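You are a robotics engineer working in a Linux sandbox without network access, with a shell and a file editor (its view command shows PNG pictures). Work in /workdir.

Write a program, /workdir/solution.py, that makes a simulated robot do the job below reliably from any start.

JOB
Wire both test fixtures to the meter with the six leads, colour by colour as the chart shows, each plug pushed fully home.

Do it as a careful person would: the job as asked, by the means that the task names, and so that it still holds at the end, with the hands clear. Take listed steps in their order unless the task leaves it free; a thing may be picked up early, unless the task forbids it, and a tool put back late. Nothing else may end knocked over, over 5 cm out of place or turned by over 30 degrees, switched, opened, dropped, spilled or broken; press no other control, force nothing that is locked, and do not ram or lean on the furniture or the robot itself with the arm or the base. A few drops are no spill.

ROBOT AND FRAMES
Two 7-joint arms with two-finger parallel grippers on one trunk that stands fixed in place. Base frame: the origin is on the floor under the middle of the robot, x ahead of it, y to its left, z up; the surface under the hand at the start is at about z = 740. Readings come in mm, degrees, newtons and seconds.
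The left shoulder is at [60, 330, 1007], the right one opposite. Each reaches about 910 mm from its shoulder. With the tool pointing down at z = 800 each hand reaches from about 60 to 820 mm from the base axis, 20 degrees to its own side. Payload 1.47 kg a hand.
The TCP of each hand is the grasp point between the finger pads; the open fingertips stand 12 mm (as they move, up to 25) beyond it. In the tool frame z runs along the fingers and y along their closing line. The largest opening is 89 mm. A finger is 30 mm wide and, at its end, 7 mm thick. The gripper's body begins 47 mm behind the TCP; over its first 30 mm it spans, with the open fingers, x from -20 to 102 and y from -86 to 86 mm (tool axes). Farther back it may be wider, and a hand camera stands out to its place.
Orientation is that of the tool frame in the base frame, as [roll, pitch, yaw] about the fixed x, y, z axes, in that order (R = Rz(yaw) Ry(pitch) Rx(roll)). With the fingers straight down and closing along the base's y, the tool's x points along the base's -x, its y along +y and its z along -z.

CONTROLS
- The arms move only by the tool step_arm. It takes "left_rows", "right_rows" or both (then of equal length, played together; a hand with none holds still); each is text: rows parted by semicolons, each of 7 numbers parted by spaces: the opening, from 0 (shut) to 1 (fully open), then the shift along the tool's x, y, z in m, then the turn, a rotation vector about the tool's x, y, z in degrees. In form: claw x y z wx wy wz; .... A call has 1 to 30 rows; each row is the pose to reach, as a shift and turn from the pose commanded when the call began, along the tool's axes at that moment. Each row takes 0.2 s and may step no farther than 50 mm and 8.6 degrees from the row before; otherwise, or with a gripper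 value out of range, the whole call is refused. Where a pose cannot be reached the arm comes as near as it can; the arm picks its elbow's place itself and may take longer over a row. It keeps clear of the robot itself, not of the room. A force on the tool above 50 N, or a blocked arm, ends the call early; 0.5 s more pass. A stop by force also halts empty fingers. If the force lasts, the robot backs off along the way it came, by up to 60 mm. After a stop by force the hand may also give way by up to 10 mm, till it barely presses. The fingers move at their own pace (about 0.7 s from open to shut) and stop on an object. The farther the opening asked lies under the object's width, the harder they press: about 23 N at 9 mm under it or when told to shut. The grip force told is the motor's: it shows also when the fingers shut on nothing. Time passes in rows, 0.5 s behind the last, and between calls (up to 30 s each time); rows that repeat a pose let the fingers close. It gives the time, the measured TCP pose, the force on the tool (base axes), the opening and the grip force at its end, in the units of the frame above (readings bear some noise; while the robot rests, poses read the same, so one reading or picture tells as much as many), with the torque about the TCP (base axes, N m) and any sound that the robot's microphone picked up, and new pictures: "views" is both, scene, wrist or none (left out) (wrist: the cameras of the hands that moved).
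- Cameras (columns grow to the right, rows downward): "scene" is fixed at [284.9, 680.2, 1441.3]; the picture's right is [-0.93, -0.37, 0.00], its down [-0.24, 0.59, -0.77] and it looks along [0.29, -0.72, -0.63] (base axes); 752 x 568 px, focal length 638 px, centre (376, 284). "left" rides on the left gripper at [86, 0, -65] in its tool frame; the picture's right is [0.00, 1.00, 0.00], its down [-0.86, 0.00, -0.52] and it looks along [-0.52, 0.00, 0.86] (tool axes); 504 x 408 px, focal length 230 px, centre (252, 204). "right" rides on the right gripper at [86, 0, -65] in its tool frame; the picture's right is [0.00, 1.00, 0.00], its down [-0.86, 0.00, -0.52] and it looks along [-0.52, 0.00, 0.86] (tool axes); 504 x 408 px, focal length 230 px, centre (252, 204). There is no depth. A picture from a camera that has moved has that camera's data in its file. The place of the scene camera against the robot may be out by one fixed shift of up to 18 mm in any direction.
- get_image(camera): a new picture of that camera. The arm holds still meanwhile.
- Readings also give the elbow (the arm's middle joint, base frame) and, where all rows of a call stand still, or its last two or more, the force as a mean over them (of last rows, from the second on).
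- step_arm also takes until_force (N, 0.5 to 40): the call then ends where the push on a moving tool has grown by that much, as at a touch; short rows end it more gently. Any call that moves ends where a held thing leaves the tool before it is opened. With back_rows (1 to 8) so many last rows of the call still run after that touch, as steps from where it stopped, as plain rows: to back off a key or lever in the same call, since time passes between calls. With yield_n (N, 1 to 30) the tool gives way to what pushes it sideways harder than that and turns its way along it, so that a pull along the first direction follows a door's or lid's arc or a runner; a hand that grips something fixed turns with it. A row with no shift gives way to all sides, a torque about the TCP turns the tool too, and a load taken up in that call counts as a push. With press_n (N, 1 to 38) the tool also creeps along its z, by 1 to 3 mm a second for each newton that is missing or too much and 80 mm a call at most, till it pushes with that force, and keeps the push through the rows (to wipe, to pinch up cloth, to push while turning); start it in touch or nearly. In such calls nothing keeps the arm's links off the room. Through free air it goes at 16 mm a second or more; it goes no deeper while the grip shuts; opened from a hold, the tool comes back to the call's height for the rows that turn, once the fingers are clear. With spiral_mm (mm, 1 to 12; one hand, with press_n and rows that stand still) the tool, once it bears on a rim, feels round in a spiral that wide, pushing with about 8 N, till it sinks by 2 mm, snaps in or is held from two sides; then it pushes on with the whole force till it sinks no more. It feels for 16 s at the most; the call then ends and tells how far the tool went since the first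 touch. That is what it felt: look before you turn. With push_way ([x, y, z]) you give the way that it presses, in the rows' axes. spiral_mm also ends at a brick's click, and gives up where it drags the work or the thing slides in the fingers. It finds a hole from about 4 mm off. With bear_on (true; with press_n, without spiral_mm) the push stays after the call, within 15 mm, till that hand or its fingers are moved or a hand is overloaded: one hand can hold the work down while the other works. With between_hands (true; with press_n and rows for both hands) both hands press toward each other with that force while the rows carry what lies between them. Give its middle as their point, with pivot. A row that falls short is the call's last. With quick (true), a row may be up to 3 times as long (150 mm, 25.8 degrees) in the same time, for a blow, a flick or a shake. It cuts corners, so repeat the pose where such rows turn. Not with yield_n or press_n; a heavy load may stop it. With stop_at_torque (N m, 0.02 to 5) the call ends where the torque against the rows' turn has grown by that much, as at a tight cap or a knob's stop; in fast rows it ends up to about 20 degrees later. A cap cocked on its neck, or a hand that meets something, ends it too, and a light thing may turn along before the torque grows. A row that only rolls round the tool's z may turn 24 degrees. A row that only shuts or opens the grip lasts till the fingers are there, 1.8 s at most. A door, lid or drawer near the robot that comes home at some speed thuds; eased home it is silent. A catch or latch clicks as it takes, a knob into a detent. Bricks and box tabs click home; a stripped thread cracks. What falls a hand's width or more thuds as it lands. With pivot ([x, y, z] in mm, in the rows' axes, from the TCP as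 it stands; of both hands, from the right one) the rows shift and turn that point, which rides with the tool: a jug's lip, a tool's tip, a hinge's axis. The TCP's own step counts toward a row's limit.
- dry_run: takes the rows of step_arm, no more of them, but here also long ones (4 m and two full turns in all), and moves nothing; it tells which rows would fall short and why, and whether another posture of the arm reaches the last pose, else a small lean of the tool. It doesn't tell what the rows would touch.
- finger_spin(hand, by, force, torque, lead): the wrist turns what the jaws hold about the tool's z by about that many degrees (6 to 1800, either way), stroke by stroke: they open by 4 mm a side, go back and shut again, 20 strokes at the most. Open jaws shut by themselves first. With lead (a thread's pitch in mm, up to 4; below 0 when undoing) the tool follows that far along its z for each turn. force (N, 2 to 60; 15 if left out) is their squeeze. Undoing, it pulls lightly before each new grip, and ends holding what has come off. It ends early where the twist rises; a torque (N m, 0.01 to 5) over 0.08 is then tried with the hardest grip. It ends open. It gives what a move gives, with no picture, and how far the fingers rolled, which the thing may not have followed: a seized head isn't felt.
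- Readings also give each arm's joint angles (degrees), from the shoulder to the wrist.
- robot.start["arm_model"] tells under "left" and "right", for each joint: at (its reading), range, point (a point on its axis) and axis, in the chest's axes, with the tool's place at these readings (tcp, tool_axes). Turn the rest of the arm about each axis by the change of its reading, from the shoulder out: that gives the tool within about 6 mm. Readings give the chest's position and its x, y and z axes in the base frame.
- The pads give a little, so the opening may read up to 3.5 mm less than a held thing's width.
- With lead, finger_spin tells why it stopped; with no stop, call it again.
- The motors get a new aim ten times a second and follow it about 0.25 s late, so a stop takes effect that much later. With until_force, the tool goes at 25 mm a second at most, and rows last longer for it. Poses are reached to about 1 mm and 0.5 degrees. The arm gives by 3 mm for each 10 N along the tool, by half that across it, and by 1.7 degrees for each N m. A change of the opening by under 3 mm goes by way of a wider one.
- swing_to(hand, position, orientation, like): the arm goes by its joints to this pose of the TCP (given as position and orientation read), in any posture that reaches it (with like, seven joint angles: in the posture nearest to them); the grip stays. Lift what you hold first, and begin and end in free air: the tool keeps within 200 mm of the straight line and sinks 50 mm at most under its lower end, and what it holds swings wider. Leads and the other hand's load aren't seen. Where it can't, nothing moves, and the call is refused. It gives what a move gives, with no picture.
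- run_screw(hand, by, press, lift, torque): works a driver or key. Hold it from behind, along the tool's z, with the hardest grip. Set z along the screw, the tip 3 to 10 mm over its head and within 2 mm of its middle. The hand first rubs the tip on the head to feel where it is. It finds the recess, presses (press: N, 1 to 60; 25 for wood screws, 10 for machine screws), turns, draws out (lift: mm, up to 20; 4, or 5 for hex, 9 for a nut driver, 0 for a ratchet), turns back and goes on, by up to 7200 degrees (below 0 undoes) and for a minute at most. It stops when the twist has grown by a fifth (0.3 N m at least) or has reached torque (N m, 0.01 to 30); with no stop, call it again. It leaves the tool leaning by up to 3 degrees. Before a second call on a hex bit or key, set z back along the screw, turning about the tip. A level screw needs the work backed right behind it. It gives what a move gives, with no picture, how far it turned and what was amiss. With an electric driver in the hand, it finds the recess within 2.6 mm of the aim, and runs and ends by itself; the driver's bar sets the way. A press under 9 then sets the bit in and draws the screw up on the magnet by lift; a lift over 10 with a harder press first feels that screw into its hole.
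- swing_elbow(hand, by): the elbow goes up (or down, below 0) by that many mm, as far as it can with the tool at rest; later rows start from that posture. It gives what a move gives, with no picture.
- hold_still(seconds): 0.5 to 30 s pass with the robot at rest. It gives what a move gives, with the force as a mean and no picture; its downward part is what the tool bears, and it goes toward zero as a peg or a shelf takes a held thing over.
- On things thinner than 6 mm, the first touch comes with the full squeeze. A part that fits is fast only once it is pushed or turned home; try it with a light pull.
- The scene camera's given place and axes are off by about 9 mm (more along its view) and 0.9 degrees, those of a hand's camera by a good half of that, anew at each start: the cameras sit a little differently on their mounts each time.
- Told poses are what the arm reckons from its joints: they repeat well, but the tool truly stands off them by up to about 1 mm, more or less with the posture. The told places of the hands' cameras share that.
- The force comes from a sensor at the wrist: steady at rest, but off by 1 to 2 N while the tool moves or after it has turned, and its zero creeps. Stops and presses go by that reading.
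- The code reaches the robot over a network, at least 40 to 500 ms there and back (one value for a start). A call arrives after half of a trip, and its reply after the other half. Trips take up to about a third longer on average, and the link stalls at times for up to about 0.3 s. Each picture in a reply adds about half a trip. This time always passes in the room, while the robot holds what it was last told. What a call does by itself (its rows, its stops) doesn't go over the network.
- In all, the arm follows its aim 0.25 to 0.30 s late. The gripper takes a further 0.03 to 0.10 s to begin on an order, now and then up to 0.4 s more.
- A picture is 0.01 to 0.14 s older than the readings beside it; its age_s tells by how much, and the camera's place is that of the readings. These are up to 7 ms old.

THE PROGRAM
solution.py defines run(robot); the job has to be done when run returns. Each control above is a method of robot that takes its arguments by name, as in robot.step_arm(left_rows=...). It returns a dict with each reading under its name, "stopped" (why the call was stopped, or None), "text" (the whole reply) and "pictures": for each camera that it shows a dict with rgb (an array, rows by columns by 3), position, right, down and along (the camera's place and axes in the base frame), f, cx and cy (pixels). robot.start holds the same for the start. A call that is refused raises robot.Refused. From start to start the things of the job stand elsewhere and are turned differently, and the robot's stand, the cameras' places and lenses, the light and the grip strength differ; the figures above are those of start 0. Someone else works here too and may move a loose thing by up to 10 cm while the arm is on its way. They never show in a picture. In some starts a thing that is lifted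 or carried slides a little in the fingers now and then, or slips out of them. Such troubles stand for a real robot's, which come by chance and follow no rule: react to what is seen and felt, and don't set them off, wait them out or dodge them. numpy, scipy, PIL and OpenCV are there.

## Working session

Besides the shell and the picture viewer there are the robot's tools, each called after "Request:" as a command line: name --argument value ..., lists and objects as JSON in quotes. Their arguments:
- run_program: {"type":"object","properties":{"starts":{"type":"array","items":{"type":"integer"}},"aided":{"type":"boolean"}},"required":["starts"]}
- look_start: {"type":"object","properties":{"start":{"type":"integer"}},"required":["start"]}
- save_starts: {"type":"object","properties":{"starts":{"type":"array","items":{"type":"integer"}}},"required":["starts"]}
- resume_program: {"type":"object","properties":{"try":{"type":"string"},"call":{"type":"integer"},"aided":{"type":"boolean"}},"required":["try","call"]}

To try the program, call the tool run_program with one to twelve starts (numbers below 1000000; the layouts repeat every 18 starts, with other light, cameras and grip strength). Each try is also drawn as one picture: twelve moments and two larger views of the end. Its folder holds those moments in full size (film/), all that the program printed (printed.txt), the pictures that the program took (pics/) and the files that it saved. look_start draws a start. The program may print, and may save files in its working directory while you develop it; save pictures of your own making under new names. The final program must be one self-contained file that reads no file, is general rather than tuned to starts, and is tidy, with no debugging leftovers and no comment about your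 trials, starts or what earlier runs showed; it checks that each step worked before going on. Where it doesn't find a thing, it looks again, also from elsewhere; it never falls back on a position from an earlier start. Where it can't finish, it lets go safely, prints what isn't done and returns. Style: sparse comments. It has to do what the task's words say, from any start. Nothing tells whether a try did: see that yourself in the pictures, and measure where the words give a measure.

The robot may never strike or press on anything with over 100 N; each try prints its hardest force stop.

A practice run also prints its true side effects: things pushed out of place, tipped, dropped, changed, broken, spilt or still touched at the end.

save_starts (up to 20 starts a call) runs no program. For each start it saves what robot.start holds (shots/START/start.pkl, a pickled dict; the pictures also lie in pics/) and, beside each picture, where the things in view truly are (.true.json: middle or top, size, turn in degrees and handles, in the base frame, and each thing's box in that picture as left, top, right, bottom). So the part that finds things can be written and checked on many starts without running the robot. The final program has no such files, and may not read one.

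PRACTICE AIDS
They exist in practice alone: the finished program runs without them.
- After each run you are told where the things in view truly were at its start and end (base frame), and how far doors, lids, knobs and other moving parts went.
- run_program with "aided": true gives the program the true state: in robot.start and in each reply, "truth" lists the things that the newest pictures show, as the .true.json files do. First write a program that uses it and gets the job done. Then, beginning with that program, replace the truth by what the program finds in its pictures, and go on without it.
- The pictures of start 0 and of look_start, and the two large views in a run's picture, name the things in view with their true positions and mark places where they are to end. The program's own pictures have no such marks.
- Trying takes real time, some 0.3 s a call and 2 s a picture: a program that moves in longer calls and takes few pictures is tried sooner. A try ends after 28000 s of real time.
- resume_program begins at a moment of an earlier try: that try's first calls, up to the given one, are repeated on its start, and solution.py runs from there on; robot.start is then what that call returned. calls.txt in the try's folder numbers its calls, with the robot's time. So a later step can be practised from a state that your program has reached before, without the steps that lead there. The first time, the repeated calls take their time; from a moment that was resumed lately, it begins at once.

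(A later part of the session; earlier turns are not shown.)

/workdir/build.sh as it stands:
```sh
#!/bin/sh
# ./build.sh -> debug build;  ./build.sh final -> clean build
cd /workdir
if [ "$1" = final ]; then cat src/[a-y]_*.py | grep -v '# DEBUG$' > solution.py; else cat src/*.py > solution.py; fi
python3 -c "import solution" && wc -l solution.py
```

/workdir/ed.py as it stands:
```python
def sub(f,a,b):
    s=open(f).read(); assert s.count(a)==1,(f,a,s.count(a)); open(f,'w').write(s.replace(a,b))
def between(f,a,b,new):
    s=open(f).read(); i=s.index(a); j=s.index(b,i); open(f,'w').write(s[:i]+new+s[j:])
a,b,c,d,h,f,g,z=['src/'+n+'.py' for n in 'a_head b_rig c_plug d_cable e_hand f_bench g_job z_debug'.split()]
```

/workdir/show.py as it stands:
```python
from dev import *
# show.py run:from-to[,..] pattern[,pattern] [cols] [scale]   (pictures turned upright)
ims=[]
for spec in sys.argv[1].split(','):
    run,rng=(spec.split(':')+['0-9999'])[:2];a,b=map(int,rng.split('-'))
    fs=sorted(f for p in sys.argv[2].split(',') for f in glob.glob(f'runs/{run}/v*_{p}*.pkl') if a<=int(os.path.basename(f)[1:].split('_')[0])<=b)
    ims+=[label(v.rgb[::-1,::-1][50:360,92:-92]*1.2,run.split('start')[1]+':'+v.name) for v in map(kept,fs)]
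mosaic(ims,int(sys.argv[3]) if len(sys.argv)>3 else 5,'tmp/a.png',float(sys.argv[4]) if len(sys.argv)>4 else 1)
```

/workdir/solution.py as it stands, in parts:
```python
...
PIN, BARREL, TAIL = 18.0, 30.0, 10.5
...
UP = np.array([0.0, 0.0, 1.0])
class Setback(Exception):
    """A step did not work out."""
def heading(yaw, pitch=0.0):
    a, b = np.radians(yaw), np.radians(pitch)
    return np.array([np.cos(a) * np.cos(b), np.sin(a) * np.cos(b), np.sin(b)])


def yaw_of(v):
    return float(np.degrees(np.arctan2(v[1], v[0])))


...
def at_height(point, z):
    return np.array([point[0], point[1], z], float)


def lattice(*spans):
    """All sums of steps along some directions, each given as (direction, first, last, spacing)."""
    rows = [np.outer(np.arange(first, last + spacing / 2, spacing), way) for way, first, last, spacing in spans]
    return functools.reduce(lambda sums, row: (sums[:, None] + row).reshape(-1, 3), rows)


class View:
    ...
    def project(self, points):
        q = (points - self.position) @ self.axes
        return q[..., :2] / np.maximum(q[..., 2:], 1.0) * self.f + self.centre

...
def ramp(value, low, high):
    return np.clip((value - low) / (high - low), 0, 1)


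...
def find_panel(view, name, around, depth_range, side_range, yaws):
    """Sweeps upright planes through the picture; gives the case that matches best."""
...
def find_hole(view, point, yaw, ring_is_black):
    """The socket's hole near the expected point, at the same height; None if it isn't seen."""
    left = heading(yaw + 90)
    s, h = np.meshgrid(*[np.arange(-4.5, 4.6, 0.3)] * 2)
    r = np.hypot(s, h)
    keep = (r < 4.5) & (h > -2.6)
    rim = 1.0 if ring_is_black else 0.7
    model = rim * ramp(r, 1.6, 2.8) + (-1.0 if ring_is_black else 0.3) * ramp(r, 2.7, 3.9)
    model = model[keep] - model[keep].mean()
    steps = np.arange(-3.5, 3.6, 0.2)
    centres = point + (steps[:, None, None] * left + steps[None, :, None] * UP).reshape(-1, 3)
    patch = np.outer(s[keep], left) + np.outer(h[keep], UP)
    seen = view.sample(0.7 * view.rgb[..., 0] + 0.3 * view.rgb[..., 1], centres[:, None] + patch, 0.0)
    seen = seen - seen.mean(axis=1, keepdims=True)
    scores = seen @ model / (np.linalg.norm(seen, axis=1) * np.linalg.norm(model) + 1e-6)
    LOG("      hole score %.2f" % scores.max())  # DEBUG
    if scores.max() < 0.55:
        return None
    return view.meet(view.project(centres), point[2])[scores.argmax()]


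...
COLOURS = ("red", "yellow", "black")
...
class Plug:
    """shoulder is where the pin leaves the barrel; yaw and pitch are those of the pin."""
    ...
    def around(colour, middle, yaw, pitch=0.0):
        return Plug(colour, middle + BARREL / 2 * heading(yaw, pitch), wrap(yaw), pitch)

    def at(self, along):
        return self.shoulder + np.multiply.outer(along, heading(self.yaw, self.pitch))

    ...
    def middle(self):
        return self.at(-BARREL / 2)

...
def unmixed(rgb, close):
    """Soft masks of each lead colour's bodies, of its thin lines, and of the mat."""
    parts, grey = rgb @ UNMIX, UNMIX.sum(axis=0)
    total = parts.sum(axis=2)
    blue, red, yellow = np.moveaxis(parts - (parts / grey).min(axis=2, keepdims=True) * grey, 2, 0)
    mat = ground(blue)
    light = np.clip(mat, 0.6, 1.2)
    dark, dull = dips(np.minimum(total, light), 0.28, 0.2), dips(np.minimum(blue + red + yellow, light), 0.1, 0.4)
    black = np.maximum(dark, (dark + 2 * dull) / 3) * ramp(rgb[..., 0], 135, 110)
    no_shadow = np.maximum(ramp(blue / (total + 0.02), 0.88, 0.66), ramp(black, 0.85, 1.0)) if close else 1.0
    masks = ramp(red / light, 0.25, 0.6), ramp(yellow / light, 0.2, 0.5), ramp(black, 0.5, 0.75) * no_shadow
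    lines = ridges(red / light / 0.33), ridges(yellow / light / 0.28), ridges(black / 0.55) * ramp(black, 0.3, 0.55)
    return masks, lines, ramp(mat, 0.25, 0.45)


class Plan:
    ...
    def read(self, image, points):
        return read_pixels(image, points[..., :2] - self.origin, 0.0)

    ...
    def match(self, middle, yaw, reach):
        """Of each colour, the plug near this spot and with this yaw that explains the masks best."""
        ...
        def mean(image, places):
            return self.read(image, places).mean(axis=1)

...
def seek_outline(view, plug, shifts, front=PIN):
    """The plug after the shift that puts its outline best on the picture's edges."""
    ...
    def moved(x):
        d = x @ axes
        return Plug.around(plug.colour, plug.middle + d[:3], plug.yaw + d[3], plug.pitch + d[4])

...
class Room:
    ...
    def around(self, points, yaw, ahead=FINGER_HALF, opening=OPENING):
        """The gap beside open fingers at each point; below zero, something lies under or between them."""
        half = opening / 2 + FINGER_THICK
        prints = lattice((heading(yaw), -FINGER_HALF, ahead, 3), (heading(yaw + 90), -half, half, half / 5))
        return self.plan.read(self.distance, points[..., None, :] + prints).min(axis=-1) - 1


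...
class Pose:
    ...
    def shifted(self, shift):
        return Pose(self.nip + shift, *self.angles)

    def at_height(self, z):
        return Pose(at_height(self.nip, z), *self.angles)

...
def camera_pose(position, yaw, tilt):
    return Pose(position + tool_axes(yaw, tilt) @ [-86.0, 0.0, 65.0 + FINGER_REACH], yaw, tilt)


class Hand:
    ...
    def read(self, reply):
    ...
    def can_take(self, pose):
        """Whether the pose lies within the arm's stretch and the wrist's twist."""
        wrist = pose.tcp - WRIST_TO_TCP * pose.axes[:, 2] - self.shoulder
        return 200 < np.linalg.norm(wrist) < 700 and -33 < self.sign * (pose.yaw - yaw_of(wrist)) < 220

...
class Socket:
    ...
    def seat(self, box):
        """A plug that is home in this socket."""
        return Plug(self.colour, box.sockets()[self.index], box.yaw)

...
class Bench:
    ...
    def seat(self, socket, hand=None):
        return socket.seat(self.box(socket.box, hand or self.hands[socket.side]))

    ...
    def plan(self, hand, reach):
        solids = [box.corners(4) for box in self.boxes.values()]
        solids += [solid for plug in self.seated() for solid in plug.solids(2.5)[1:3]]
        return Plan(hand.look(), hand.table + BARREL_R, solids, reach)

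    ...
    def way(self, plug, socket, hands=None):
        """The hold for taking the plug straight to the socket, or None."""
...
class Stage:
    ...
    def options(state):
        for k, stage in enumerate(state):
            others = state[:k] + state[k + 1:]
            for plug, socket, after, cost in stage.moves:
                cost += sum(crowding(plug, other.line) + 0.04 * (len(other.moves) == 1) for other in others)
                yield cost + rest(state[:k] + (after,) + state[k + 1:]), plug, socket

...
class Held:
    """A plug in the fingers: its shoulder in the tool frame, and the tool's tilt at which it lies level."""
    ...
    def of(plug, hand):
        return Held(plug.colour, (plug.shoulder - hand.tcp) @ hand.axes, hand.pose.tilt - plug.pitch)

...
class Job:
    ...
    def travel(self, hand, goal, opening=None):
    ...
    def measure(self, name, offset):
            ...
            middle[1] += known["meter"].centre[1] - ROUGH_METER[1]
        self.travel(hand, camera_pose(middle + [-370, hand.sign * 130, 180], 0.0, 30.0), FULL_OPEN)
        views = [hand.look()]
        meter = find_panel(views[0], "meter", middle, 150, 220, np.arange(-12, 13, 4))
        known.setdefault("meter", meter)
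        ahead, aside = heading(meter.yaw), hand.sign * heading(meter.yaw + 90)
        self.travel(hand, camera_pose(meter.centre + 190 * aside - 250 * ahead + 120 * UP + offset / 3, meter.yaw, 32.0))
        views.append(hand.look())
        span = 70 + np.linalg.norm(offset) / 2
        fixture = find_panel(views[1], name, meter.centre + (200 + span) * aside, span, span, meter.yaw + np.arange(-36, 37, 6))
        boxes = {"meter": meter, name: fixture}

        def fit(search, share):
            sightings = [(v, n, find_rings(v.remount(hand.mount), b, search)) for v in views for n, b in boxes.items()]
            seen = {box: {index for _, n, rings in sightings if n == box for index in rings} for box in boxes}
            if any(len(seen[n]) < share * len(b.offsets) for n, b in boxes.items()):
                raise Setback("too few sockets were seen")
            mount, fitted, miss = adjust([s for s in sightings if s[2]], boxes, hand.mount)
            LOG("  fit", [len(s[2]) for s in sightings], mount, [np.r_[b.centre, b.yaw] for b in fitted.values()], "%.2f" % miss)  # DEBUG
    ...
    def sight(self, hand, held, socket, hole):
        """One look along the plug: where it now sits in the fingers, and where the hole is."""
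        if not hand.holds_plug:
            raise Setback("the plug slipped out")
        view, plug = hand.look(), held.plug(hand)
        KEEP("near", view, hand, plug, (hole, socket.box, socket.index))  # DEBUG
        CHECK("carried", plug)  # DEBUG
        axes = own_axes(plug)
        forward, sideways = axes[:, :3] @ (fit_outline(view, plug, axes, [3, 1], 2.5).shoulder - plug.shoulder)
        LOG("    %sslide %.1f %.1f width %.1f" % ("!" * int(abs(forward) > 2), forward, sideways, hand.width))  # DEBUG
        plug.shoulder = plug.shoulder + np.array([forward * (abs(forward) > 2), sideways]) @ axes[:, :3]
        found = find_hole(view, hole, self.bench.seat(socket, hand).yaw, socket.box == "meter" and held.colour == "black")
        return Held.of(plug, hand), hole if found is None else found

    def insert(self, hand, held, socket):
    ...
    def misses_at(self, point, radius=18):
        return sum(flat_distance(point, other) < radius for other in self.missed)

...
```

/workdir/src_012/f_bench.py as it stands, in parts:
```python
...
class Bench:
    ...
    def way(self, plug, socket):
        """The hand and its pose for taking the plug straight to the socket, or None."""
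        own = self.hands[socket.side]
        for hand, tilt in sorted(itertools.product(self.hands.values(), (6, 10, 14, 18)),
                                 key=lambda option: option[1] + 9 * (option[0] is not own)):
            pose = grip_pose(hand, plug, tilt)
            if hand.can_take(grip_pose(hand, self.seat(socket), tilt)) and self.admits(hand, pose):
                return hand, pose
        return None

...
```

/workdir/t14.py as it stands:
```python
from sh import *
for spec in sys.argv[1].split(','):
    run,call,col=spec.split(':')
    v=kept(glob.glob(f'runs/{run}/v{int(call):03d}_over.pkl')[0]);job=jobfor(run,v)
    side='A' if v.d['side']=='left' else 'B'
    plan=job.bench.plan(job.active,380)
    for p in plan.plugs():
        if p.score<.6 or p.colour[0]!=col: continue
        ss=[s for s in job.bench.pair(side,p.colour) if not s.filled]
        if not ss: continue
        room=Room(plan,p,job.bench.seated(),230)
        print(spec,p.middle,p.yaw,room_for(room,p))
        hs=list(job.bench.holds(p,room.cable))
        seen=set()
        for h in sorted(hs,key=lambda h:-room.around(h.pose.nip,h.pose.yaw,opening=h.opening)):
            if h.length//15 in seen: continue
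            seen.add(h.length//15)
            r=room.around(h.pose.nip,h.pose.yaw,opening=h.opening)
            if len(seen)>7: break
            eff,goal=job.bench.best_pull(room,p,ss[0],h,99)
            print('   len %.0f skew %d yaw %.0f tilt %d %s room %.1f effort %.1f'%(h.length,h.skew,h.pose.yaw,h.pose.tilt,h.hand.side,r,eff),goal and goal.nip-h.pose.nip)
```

```bash
cd /workdir; for r in runs/025*; do echo $r; tail -22 $r/log.txt | grep -E "box|stands" | sed -E 's/^\[[0-9 ]+\] +//; s/stands //; s/score [0-9.]+ out//' | tr '\n' ' '; echo; grep -E "!move|!heard|SETBACK" $r/log.txt | cut -c1-150; done; grep -E "push" runs/025_start62/log.txt | tail -9 | cut -c1-100; grep -B3 "pushed out None" runs/025_start65/log.txt
```

```text
runs/025_start56
yellow  -0.4 yellow  -0.4 box A [ 0.4 -0.1  0. ] 0.3 red  -0.4 black  -0.5 yellow  0.0 box meter [-0.1 -0.3  0. ] -0.1 red  -0.2 black  -0.7 yellow  -0.2 box B [-0.2 -0.1  0. ] -0.2 yellow  -0.2 black  -0.1 red  0.0 box meter [ 0.1 -0.1 -0. ] 0.0 red  -0.2 black  -0.3 yellow  0.2 
[34 58]     !move right [484.5 -97.2 795.1] 0 6 err 3.0 0.1 [ 0.1  0.1 -0.4] None [-44.5, 62.5, 86.2, 123.9, -74.3, 71.1, -103.1]
runs/025_start60
yellow  1.0 yellow  1.0 !box A [ 2. -1.  0.] 0.9 red  0.2 black  0.1 yellow  0.0 box meter [-0.1 -0.4  0. ] -0.1 red  -0.2 black  -0.1 yellow  -0.6 box B [ 0.3 -0.1 -0. ] 0.0 yellow  0.0 black  0.5 red  0.0 box meter [ 0.1 -0.3 -0. ] 0.1 red  0.0 black  0.1 yellow  0.4 
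runs/025_start62
yellow  0.6 yellow  0.6 box A [ 0.4 -0.7  0. ] 0.4 red  0.0 black  -0.1 yellow  0.0 box meter [-0.2  0.2  0. ] -0.1 red  -0.2 black  -0.5 yellow  -0.2 box B [-0.2 -0.2  0. ] -0.2 yellow  0.0 black  -0.1 red  0.0 box meter [-0.9 -0.2  0. ] 0.2 red  -0.2 black  0.1 yellow  0.4 
[348 640]     !move left [603.9 -82.8 780.9] -1 6 err 7.0 0.3 [-12.9   8.7   4.4] None [6.5, 63.2, 56.1, 70.7, -56.8, 69.4, -117.0]
[350 643]     !move left [572.6 -82.8 841.2] -1 5 err 6.4 0.0 [-0.1  0.2  0. ] None [3.5, 55.9, 59.3, 75.7, -53.2, 71.7, -116.0]
runs/025_start65
yellow  0.4 yellow  0.6 box A [ 0.2 -0.5  0. ] 0.4 red  -0.4 black  -0.1 yellow  -0.2 box meter [-0.2  0.4 -0. ] -0.1 red  -0.2 black  -0.7 yellow  -0.2 box B [-0.1  0.3  0. ] 0.0 yellow  0.0 black  -0.3 red  -0.2 box meter [-0.1  0.2  0. ] -0.2 red  0.0 black  -0.9 yellow  -0.2 
[483 820]     push [-23.1   0.4  -3.4] [-1.5  1.7  0.2] 
[484 820]     pushed out 0.8000000000000538
[489 825]     !push again [-28.6   0.8  -4.1] [-2.7  1.4  0.5] 
[496 836]     push [-21.8   0.8  -3.1] [ 0.7  1.  -0.1] 
[497 836]     pushed out 1.1000000000000696
[502 842]     !push again [-27.3   0.7  -2.8] [ 1.4  0.5 -0.3] 
[509 853]     push [-22.3   0.7  -3.6] [ 0.  -0.5 -0.1] 
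[510 853]     pushed out 0.6000000000001157
[515 858]     !push again [-27.6   0.7  -4.1] [0.  0.7 0. ] 
[392 793]     !push again [-26.    6.8  -3.7] [-1.   1.1  0. ] 
[399 806]     push [-22.1   5.5  -2.8] [-0.3 -0.7 -0.1] 
[400 806]       stands red score 0.15 out 0.6
[400 806]     pushed out None
```

```bash
cd /workdir && grep "hole score" runs/023_start64/log.txt | tr '\n' ' '; echo; grep -h "hole score" runs/02[45]*/log.txt | awk '{print $NF}' | sort -n | head -8 | tr '\n' ' '; grep -H "hole score 0.[0-7]" runs/016*/log.txt runs/02[1345]*/log.txt | grep -v start64; sed -n '/^\[331 /,/^\[352 /p' runs/025_start62/log.txt | cut -c1-170; awk '$1>343 && $1<353' runs/025_start62/joints.txt; python3 show.py 025_start62:325-360 hover,grip,near,pushed,check 6 0.8
```

```text
[45 75]       hole score 0.99 [65 107]       hole score 0.95 [85 144]       hole score 0.94 [122 215]       hole score 0.92 [155 283]       hole score 0.96 [200 370]       hole score 0.90 [224 411]       hole score 0.96 [246 453]       hole score 0.96 [268 491]       hole score 0.96 [272 496]       hole score 0.96 [299 541]       hole score 0.99 [325 587]       hole score 0.93 [347 621]       hole score 0.64 [399 720]       hole score 0.33 [512 925]       hole score 0.59 [593 1090]       hole score 0.51 
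0.83 0.83 0.85 0.86 0.87 0.87 0.87 0.88 runs/016_start1001/log.txt:[687 1429]       hole score 0.38
runs/016_start1001/log.txt:[757 1595]       hole score 0.69
runs/023_start49/log.txt:[45 94]       hole score 0.69
runs/023_start49/log.txt:[85 175]       hole score 0.66
346 637 l 589 -83 781 -1 6 | 5 62 57 74 -57 68 -115 | 1
348 640 l 597 -83 781 -1 5 | 6 63 56 71 -57 69 -117 | 7
350 643 l 579 -81 840 -1 6 | 4 56 59 76 -53 72 -116 | 6
351 644 l 573 -83 842 -2 5 | 4 56 59 76 -53 73 -116 | 1
352 646 l 596 41 842 10 0 | -15 51 62 87 -46 71 -116 | 1
```

View /workdir/tmp/a.png

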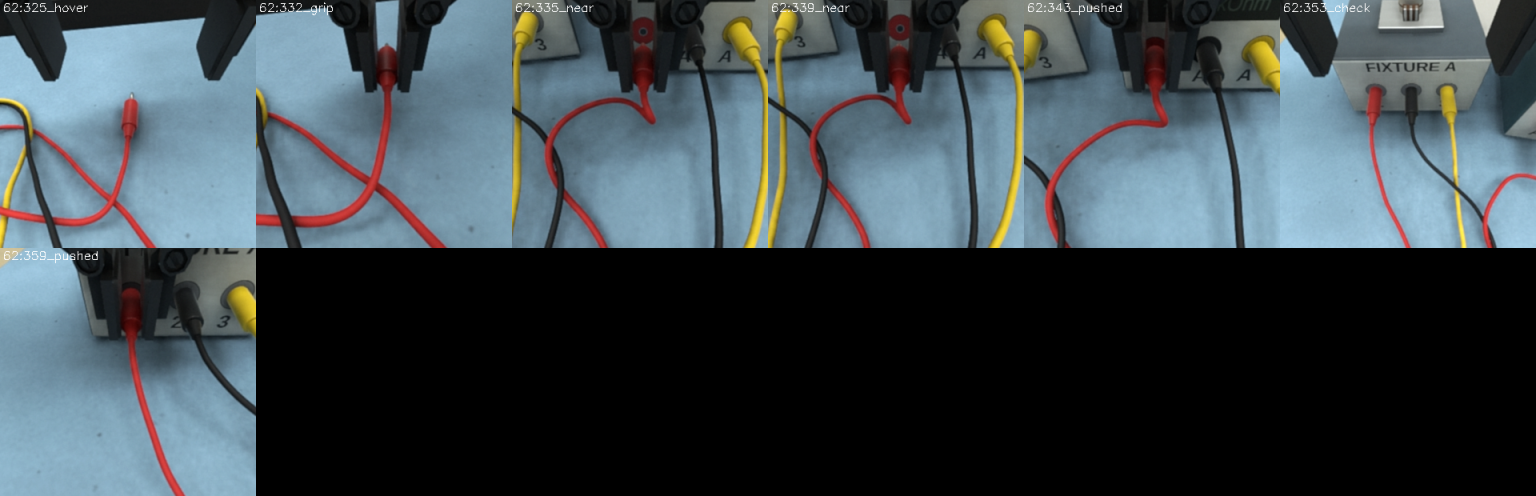

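```bash
cd /workdir && sed -n '/^\[332 /,/^\[353 /p' runs/025_start62/log.txt | cut -c1-170; grep -A3 "box meter" runs/025_start62/log.txt | tail -20 | head -5
```

```text
[332 608]     grip [449.4  72.4 768.1] yaw 166.0 pitch 0.0 score 0.57 | est-true [-0.6  0.4 -0.9] yaw -5.0 truetilt 81
[335 621]     carried [580.1 -82.3 781.9] yaw -1.0 pitch -0.2 score 0.00 | est-true [ 1.1 -0.3 -1.1] yaw -5.0 truetilt 81
[335 621]     !slide 4.2 -0.3 width 12.7
[335 621]       hole score 0.92
[337 626]     !probe [ 6.7 -0.4  1.8] [-0.9  0.6  2.1] tilt 6 [-0.6 -0.1  0. ] lean 0
[339 628]     carried [578.7 -82.1 782.4] yaw -0.9 pitch -0.2 score 0.00 | est-true [ 4.7 -1.1 -1.6] yaw -4.9 truetilt 81
[339 628]     slide 0.0 0.4 width 12.7
[339 628]       hole score 0.93
[341 632]     probe [10.4 -0.2  2.8] [-0.9  0.3 -0.1] tilt 6 [-0.8  0.   0. ] lean 0
[342 634]     push [-25.9   0.3  -0.3] [-0.9  0.5 -0.3] 
[343 634]       stands red score 0.21 out 1.2
[343 634]     pushed out 1.2000000000001025
[344 634]       stands red score 0.21 out 1.4
[348 640]     !move left [603.9 -82.8 780.9] -1 6 err 7.0 0.3 [-12.9   8.7   4.4] None [6.5, 63.2, 56.1, 70.7, -56.8, 69.4, -117.0]
[348 640]     !push again [-23.9   0.4  -0.5] [-12.9   8.7   4.4] snap
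[350 643]     !move left [572.6 -82.8 841.2] -1 5 err 6.4 0.0 [-0.1  0.2  0. ] None [3.5, 55.9, 59.3, 75.7, -53.2, 71.7, -116.0]
[353 646]     box A [ 0.4 -0.6  0. ] 0.1
--
[394 699]     box meter [-0.2  0.  -0. ] 0.0
[394 699]       stands red score 0.42 out -0.6
[394 699]       stands black score 0.45 out -0.7
[394 699]       stands yellow score 0.52 out -0.2
```

```bash
cd /workdir && python3 - <<'E'
from ed import *
sub(g,'''        return Held.of(plug, hand), hole if found is None else found
''','''        if found is None and not self.misses_at(hole):
            self.missed.append(hole)
            raise Setback("the hole was not seen")
        return Held.of(plug, hand), hole if found is None else found
''')
sub(b,'if scores.max() < 0.55:','if scores.max() < 0.6:')
E
./build.sh final; python3 -m pyflakes solution.py; python3 -m pylint --version 2>/dev/null | head -1; awk 'length>120 {print FILENAME": "FNR": "length}' solution.py | wc -l; for f in src/[a-g]*.py; do awk 'length>120 && !/# DEBUG$/ {print FILENAME":"FNR": "$0}' $f; done; grep -n "LOG\|KEEP\|DBG\|CHECK\|MOVED" solution.py; python3 - <<'E'
import ast,re
s=open('/workdir/solution.py').read();t=ast.parse(s)
names=[n.name for n in ast.walk(t) if isinstance(n,(ast.FunctionDef,ast.ClassDef))]+[x.id for n in t.body if isinstance(n,ast.Assign) for x in ast.walk(n.targets[0]) if isinstance(x,ast.Name)]
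names+=[n.attr for n in ast.walk(t) if isinstance(n,ast.Attribute) and isinstance(n.ctx,ast.Store)]
print([n for n in set(names) if len(re.findall(r'\b%s\b'%n,s))<2])
for fn in ast.walk(t):
    if isinstance(fn,ast.FunctionDef):
        loads={n.id for n in ast.walk(fn) if isinstance(n,ast.Name) and isinstance(n.ctx,ast.Load)}
        st={n.id for n in ast.walk(fn) if isinstance(n,ast.Name) and isinstance(n.ctx,ast.Store)}|{a.arg for a in fn.args.args}
        u=st-loads-{'_','self'}
        if u: print(fn.name,u)
E
```

```text
1605 solution.py
15
src/c_plug.py:132:         self.masks, self.lines = ({colour: (image * self.seen).astype(np.float32) for colour, image in zip(COLOURS, images)}
src/c_plug.py:150:         behind, before = (view.project(plug.at(np.linspace(start, start + 20, 8))) for start in (-BARREL - TAIL - 22, PIN))
src/c_plug.py:160:             scores = shape + 0.4 * mean(mask, body) - 0.55 * mean(mask, halo) + 0.2 * (mean(line, behind) - mean(line, before))
src/c_plug.py:173:             found += [plug for p in rough if p.score > 0.2 for d in (-5, 0, 5) for plug in self.match(p.middle, p.yaw + d, 3)]
src/c_plug.py:198:     scores = np.tanh(np.nan_to_num(np.where(pin, 2 * metal, body))).mean(axis=1) - 0.001 * np.linalg.norm(shifts, axis=1)
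src/c_plug.py:211:     seen = seek_outline(view, seat, lattice((ahead, -20, 3, 0.2), (heading(seat.yaw + 90), -1.5, 1.5, 0.5)), -BARREL / 2)
src/d_cable.py:75:         foreign = [plan.lines[c] for c in ("red", "yellow") if c != plug.colour] + [plan.solid - plan.masks[plug.colour]]
src/f_bench.py:153:         for hand, tilt, skew in sorted(options, key=lambda o: 9 * (o[0] is not self.hands[socket.side]) + o[1] + abs(o[2])):
src/f_bench.py:192:                 yield hold.pose.shifted(shift), Plug.around(plug.colour, at_height(end, plug.middle[2]), yaw_of(end - leader))
src/f_bench.py:208:                 ways = [self.way(Plug.around(plug.colour, moved.middle, moved.yaw + spring), socket) for spring in (-10, 10)]
src/g_job.py:95:         self.travel(hand, camera_pose(meter.centre + 190 * aside - 250 * ahead + 120 * UP + offset / 3, meter.yaw, 32.0))
src/g_job.py:98:         fixture = find_panel(views[1], name, meter.centre + (200 + span) * aside, span, span, meter.yaw + np.arange(-36, 37, 6))
src/g_job.py:346:         found = find_hole(view, hole, self.bench.seat(socket, hand).yaw, socket.box == "meter" and held.colour == "black")
src/g_job.py:464:         """Looks down on a group of sockets; gives the hand and how far each plug stands out, None where there is none."""
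src/g_job.py:470:         hand, pose = next(((hand, pose) for hand, pose in options if hand.can_take(pose) and not hand.jammed), options[2])
['__str__']
python3.13: No module named pyflakes
```

```bash
cd /workdir && python3 - <<'E'
from ed import *
sub(c,'''        self.masks, self.lines = ({colour: (image * self.seen).astype(np.float32) for colour, image in zip(COLOURS, images)}
                                  for images in (masks, lines))
''','''        self.masks = dict(zip(COLOURS, np.float32(masks * self.seen)))
        self.lines = dict(zip(COLOURS, np.float32(lines * self.seen)))
''')
sub(c,'return masks, lines, ramp(mat, 0.25, 0.45)','return np.array(masks), np.array(lines), ramp(mat, 0.25, 0.45)')
sub(c,'''(view.project(plug.at(np.linspace(start, start + 20, 8))) for start in (-BARREL - TAIL - 22, PIN))''','''(view.project(plug.at(np.linspace(x, x + 20, 8))) for x in (-BARREL - TAIL - 22, PIN))''')
sub(c,'''            scores = shape + 0.4 * mean(mask, body) - 0.55 * mean(mask, halo) + 0.2 * (mean(line, behind) - mean(line, before))
''','''            cable = mean(line, behind) - mean(line, before)
            scores = shape + 0.4 * mean(mask, body) - 0.55 * mean(mask, halo) + 0.2 * cable
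''')
sub(c,'''            found += [plug for p in rough if p.score > 0.2 for d in (-5, 0, 5) for plug in self.match(p.middle, p.yaw + d, 3)]
''','''            found += [plug for p in rough if p.score > 0.2 for turn in (-5, 0, 5)
                      for plug in self.match(p.middle, p.yaw + turn, 3)]
''')
sub(c,'''    scores = np.tanh(np.nan_to_num(np.where(pin, 2 * metal, body))).mean(axis=1) - 0.001 * np.linalg.norm(shifts, axis=1)
''','''    contrast = np.tanh(np.nan_to_num(np.where(pin, 2 * metal, body))).mean(axis=1)
    scores = contrast - 0.001 * np.linalg.norm(shifts, axis=1)
''')
sub(c,'''    seen = seek_outline(view, seat, lattice((ahead, -20, 3, 0.2), (heading(seat.yaw + 90), -1.5, 1.5, 0.5)), -BARREL / 2)
''','''    shifts = lattice((ahead, -20, 3, 0.2), (heading(seat.yaw + 90), -1.5, 1.5, 0.5))
    seen = seek_outline(view, seat, shifts, -BARREL / 2)
''')
sub(d,'''        foreign = [plan.lines[c] for c in ("red", "yellow") if c != plug.colour] + [plan.solid - plan.masks[plug.colour]]
''','''        foreign = [plan.lines[c] for c in ("red", "yellow") if c != plug.colour]
        foreign.append(plan.solid - plan.masks[plug.colour])
''')
sub(f,'''        for hand, tilt, skew in sorted(options, key=lambda o: 9 * (o[0] is not self.hands[socket.side]) + o[1] + abs(o[2])):
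''','''        own = self.hands[socket.side]
        for hand, tilt, skew in sorted(options, key=lambda o: 9 * (o[0] is not own) + o[1] + abs(o[2])):
''')
sub(f,'''                yield hold.pose.shifted(shift), Plug.around(plug.colour, at_height(end, plug.middle[2]), yaw_of(end - leader))
''','''                spot = at_height(end, plug.middle[2])
                yield hold.pose.shifted(shift), Plug.around(plug.colour, spot, yaw_of(end - leader))
''')
sub(f,'''                ways = [self.way(Plug.around(plug.colour, moved.middle, moved.yaw + spring), socket) for spring in (-10, 10)]
''','''                ways = [self.way(Plug.around(plug.colour, moved.middle, moved.yaw + spring), socket)
                        for spring in (-10, 10)]
''')
sub(g,'''        self.travel(hand, camera_pose(meter.centre + 190 * aside - 250 * ahead + 120 * UP + offset / 3, meter.yaw, 32.0))
''','''        viewpoint = meter.centre + 190 * aside - 250 * ahead + 120 * UP + offset / 3
        self.travel(hand, camera_pose(viewpoint, meter.yaw, 32.0))
''')
sub(g,'''        span = 70 + np.linalg.norm(offset) / 2
        fixture = find_panel(views[1], name, meter.centre + (200 + span) * aside, span, span, meter.yaw + np.arange(-36, 37, 6))
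''','''        span, yaws = 70 + np.linalg.norm(offset) / 2, meter.yaw + np.arange(-36, 37, 6)
        fixture = find_panel(views[1], name, meter.centre + (200 + span) * aside, span, span, yaws)
''')
sub(g,'''        found = find_hole(view, hole, self.bench.seat(socket, hand).yaw, socket.box == "meter" and held.colour == "black")
''','''        ring_is_black = socket.box == "meter" and socket.colour == "black"
        found = find_hole(view, hole, self.bench.seat(socket, hand).yaw, ring_is_black)
''')
sub(g,'''gives the hand and how far each plug stands out, None where there is none."""''','''gives the hand and how far each plug stands out, or None."""''')
sub(g,'''        hand, pose = next(((hand, pose) for hand, pose in options if hand.can_take(pose) and not hand.jammed), options[2])
''','''        feasible = ((hand, pose) for hand, pose in options if hand.can_take(pose) and not hand.jammed)
        hand, pose = next(feasible, options[2])
''')
E
python3 t14.py 023_start44:287:r | head -3 | cut -c1-120; ./build.sh final; awk 'length>120' solution.py | wc -l; rm -rf src_026; cp -r src src_026
```

```text
023_start44:287:r [541.  194.  746.3] 65.0 -1.0
   len 115 skew 0 yaw 76 tilt 1 left room 44.8 effort 2.3 [-95.3  55.    0. ]
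   len 100 skew 0 yaw 72 tilt 1 left room 43.9 effort 2.0 [-89.3  32.5   0. ]
1616 solution.py
0
```

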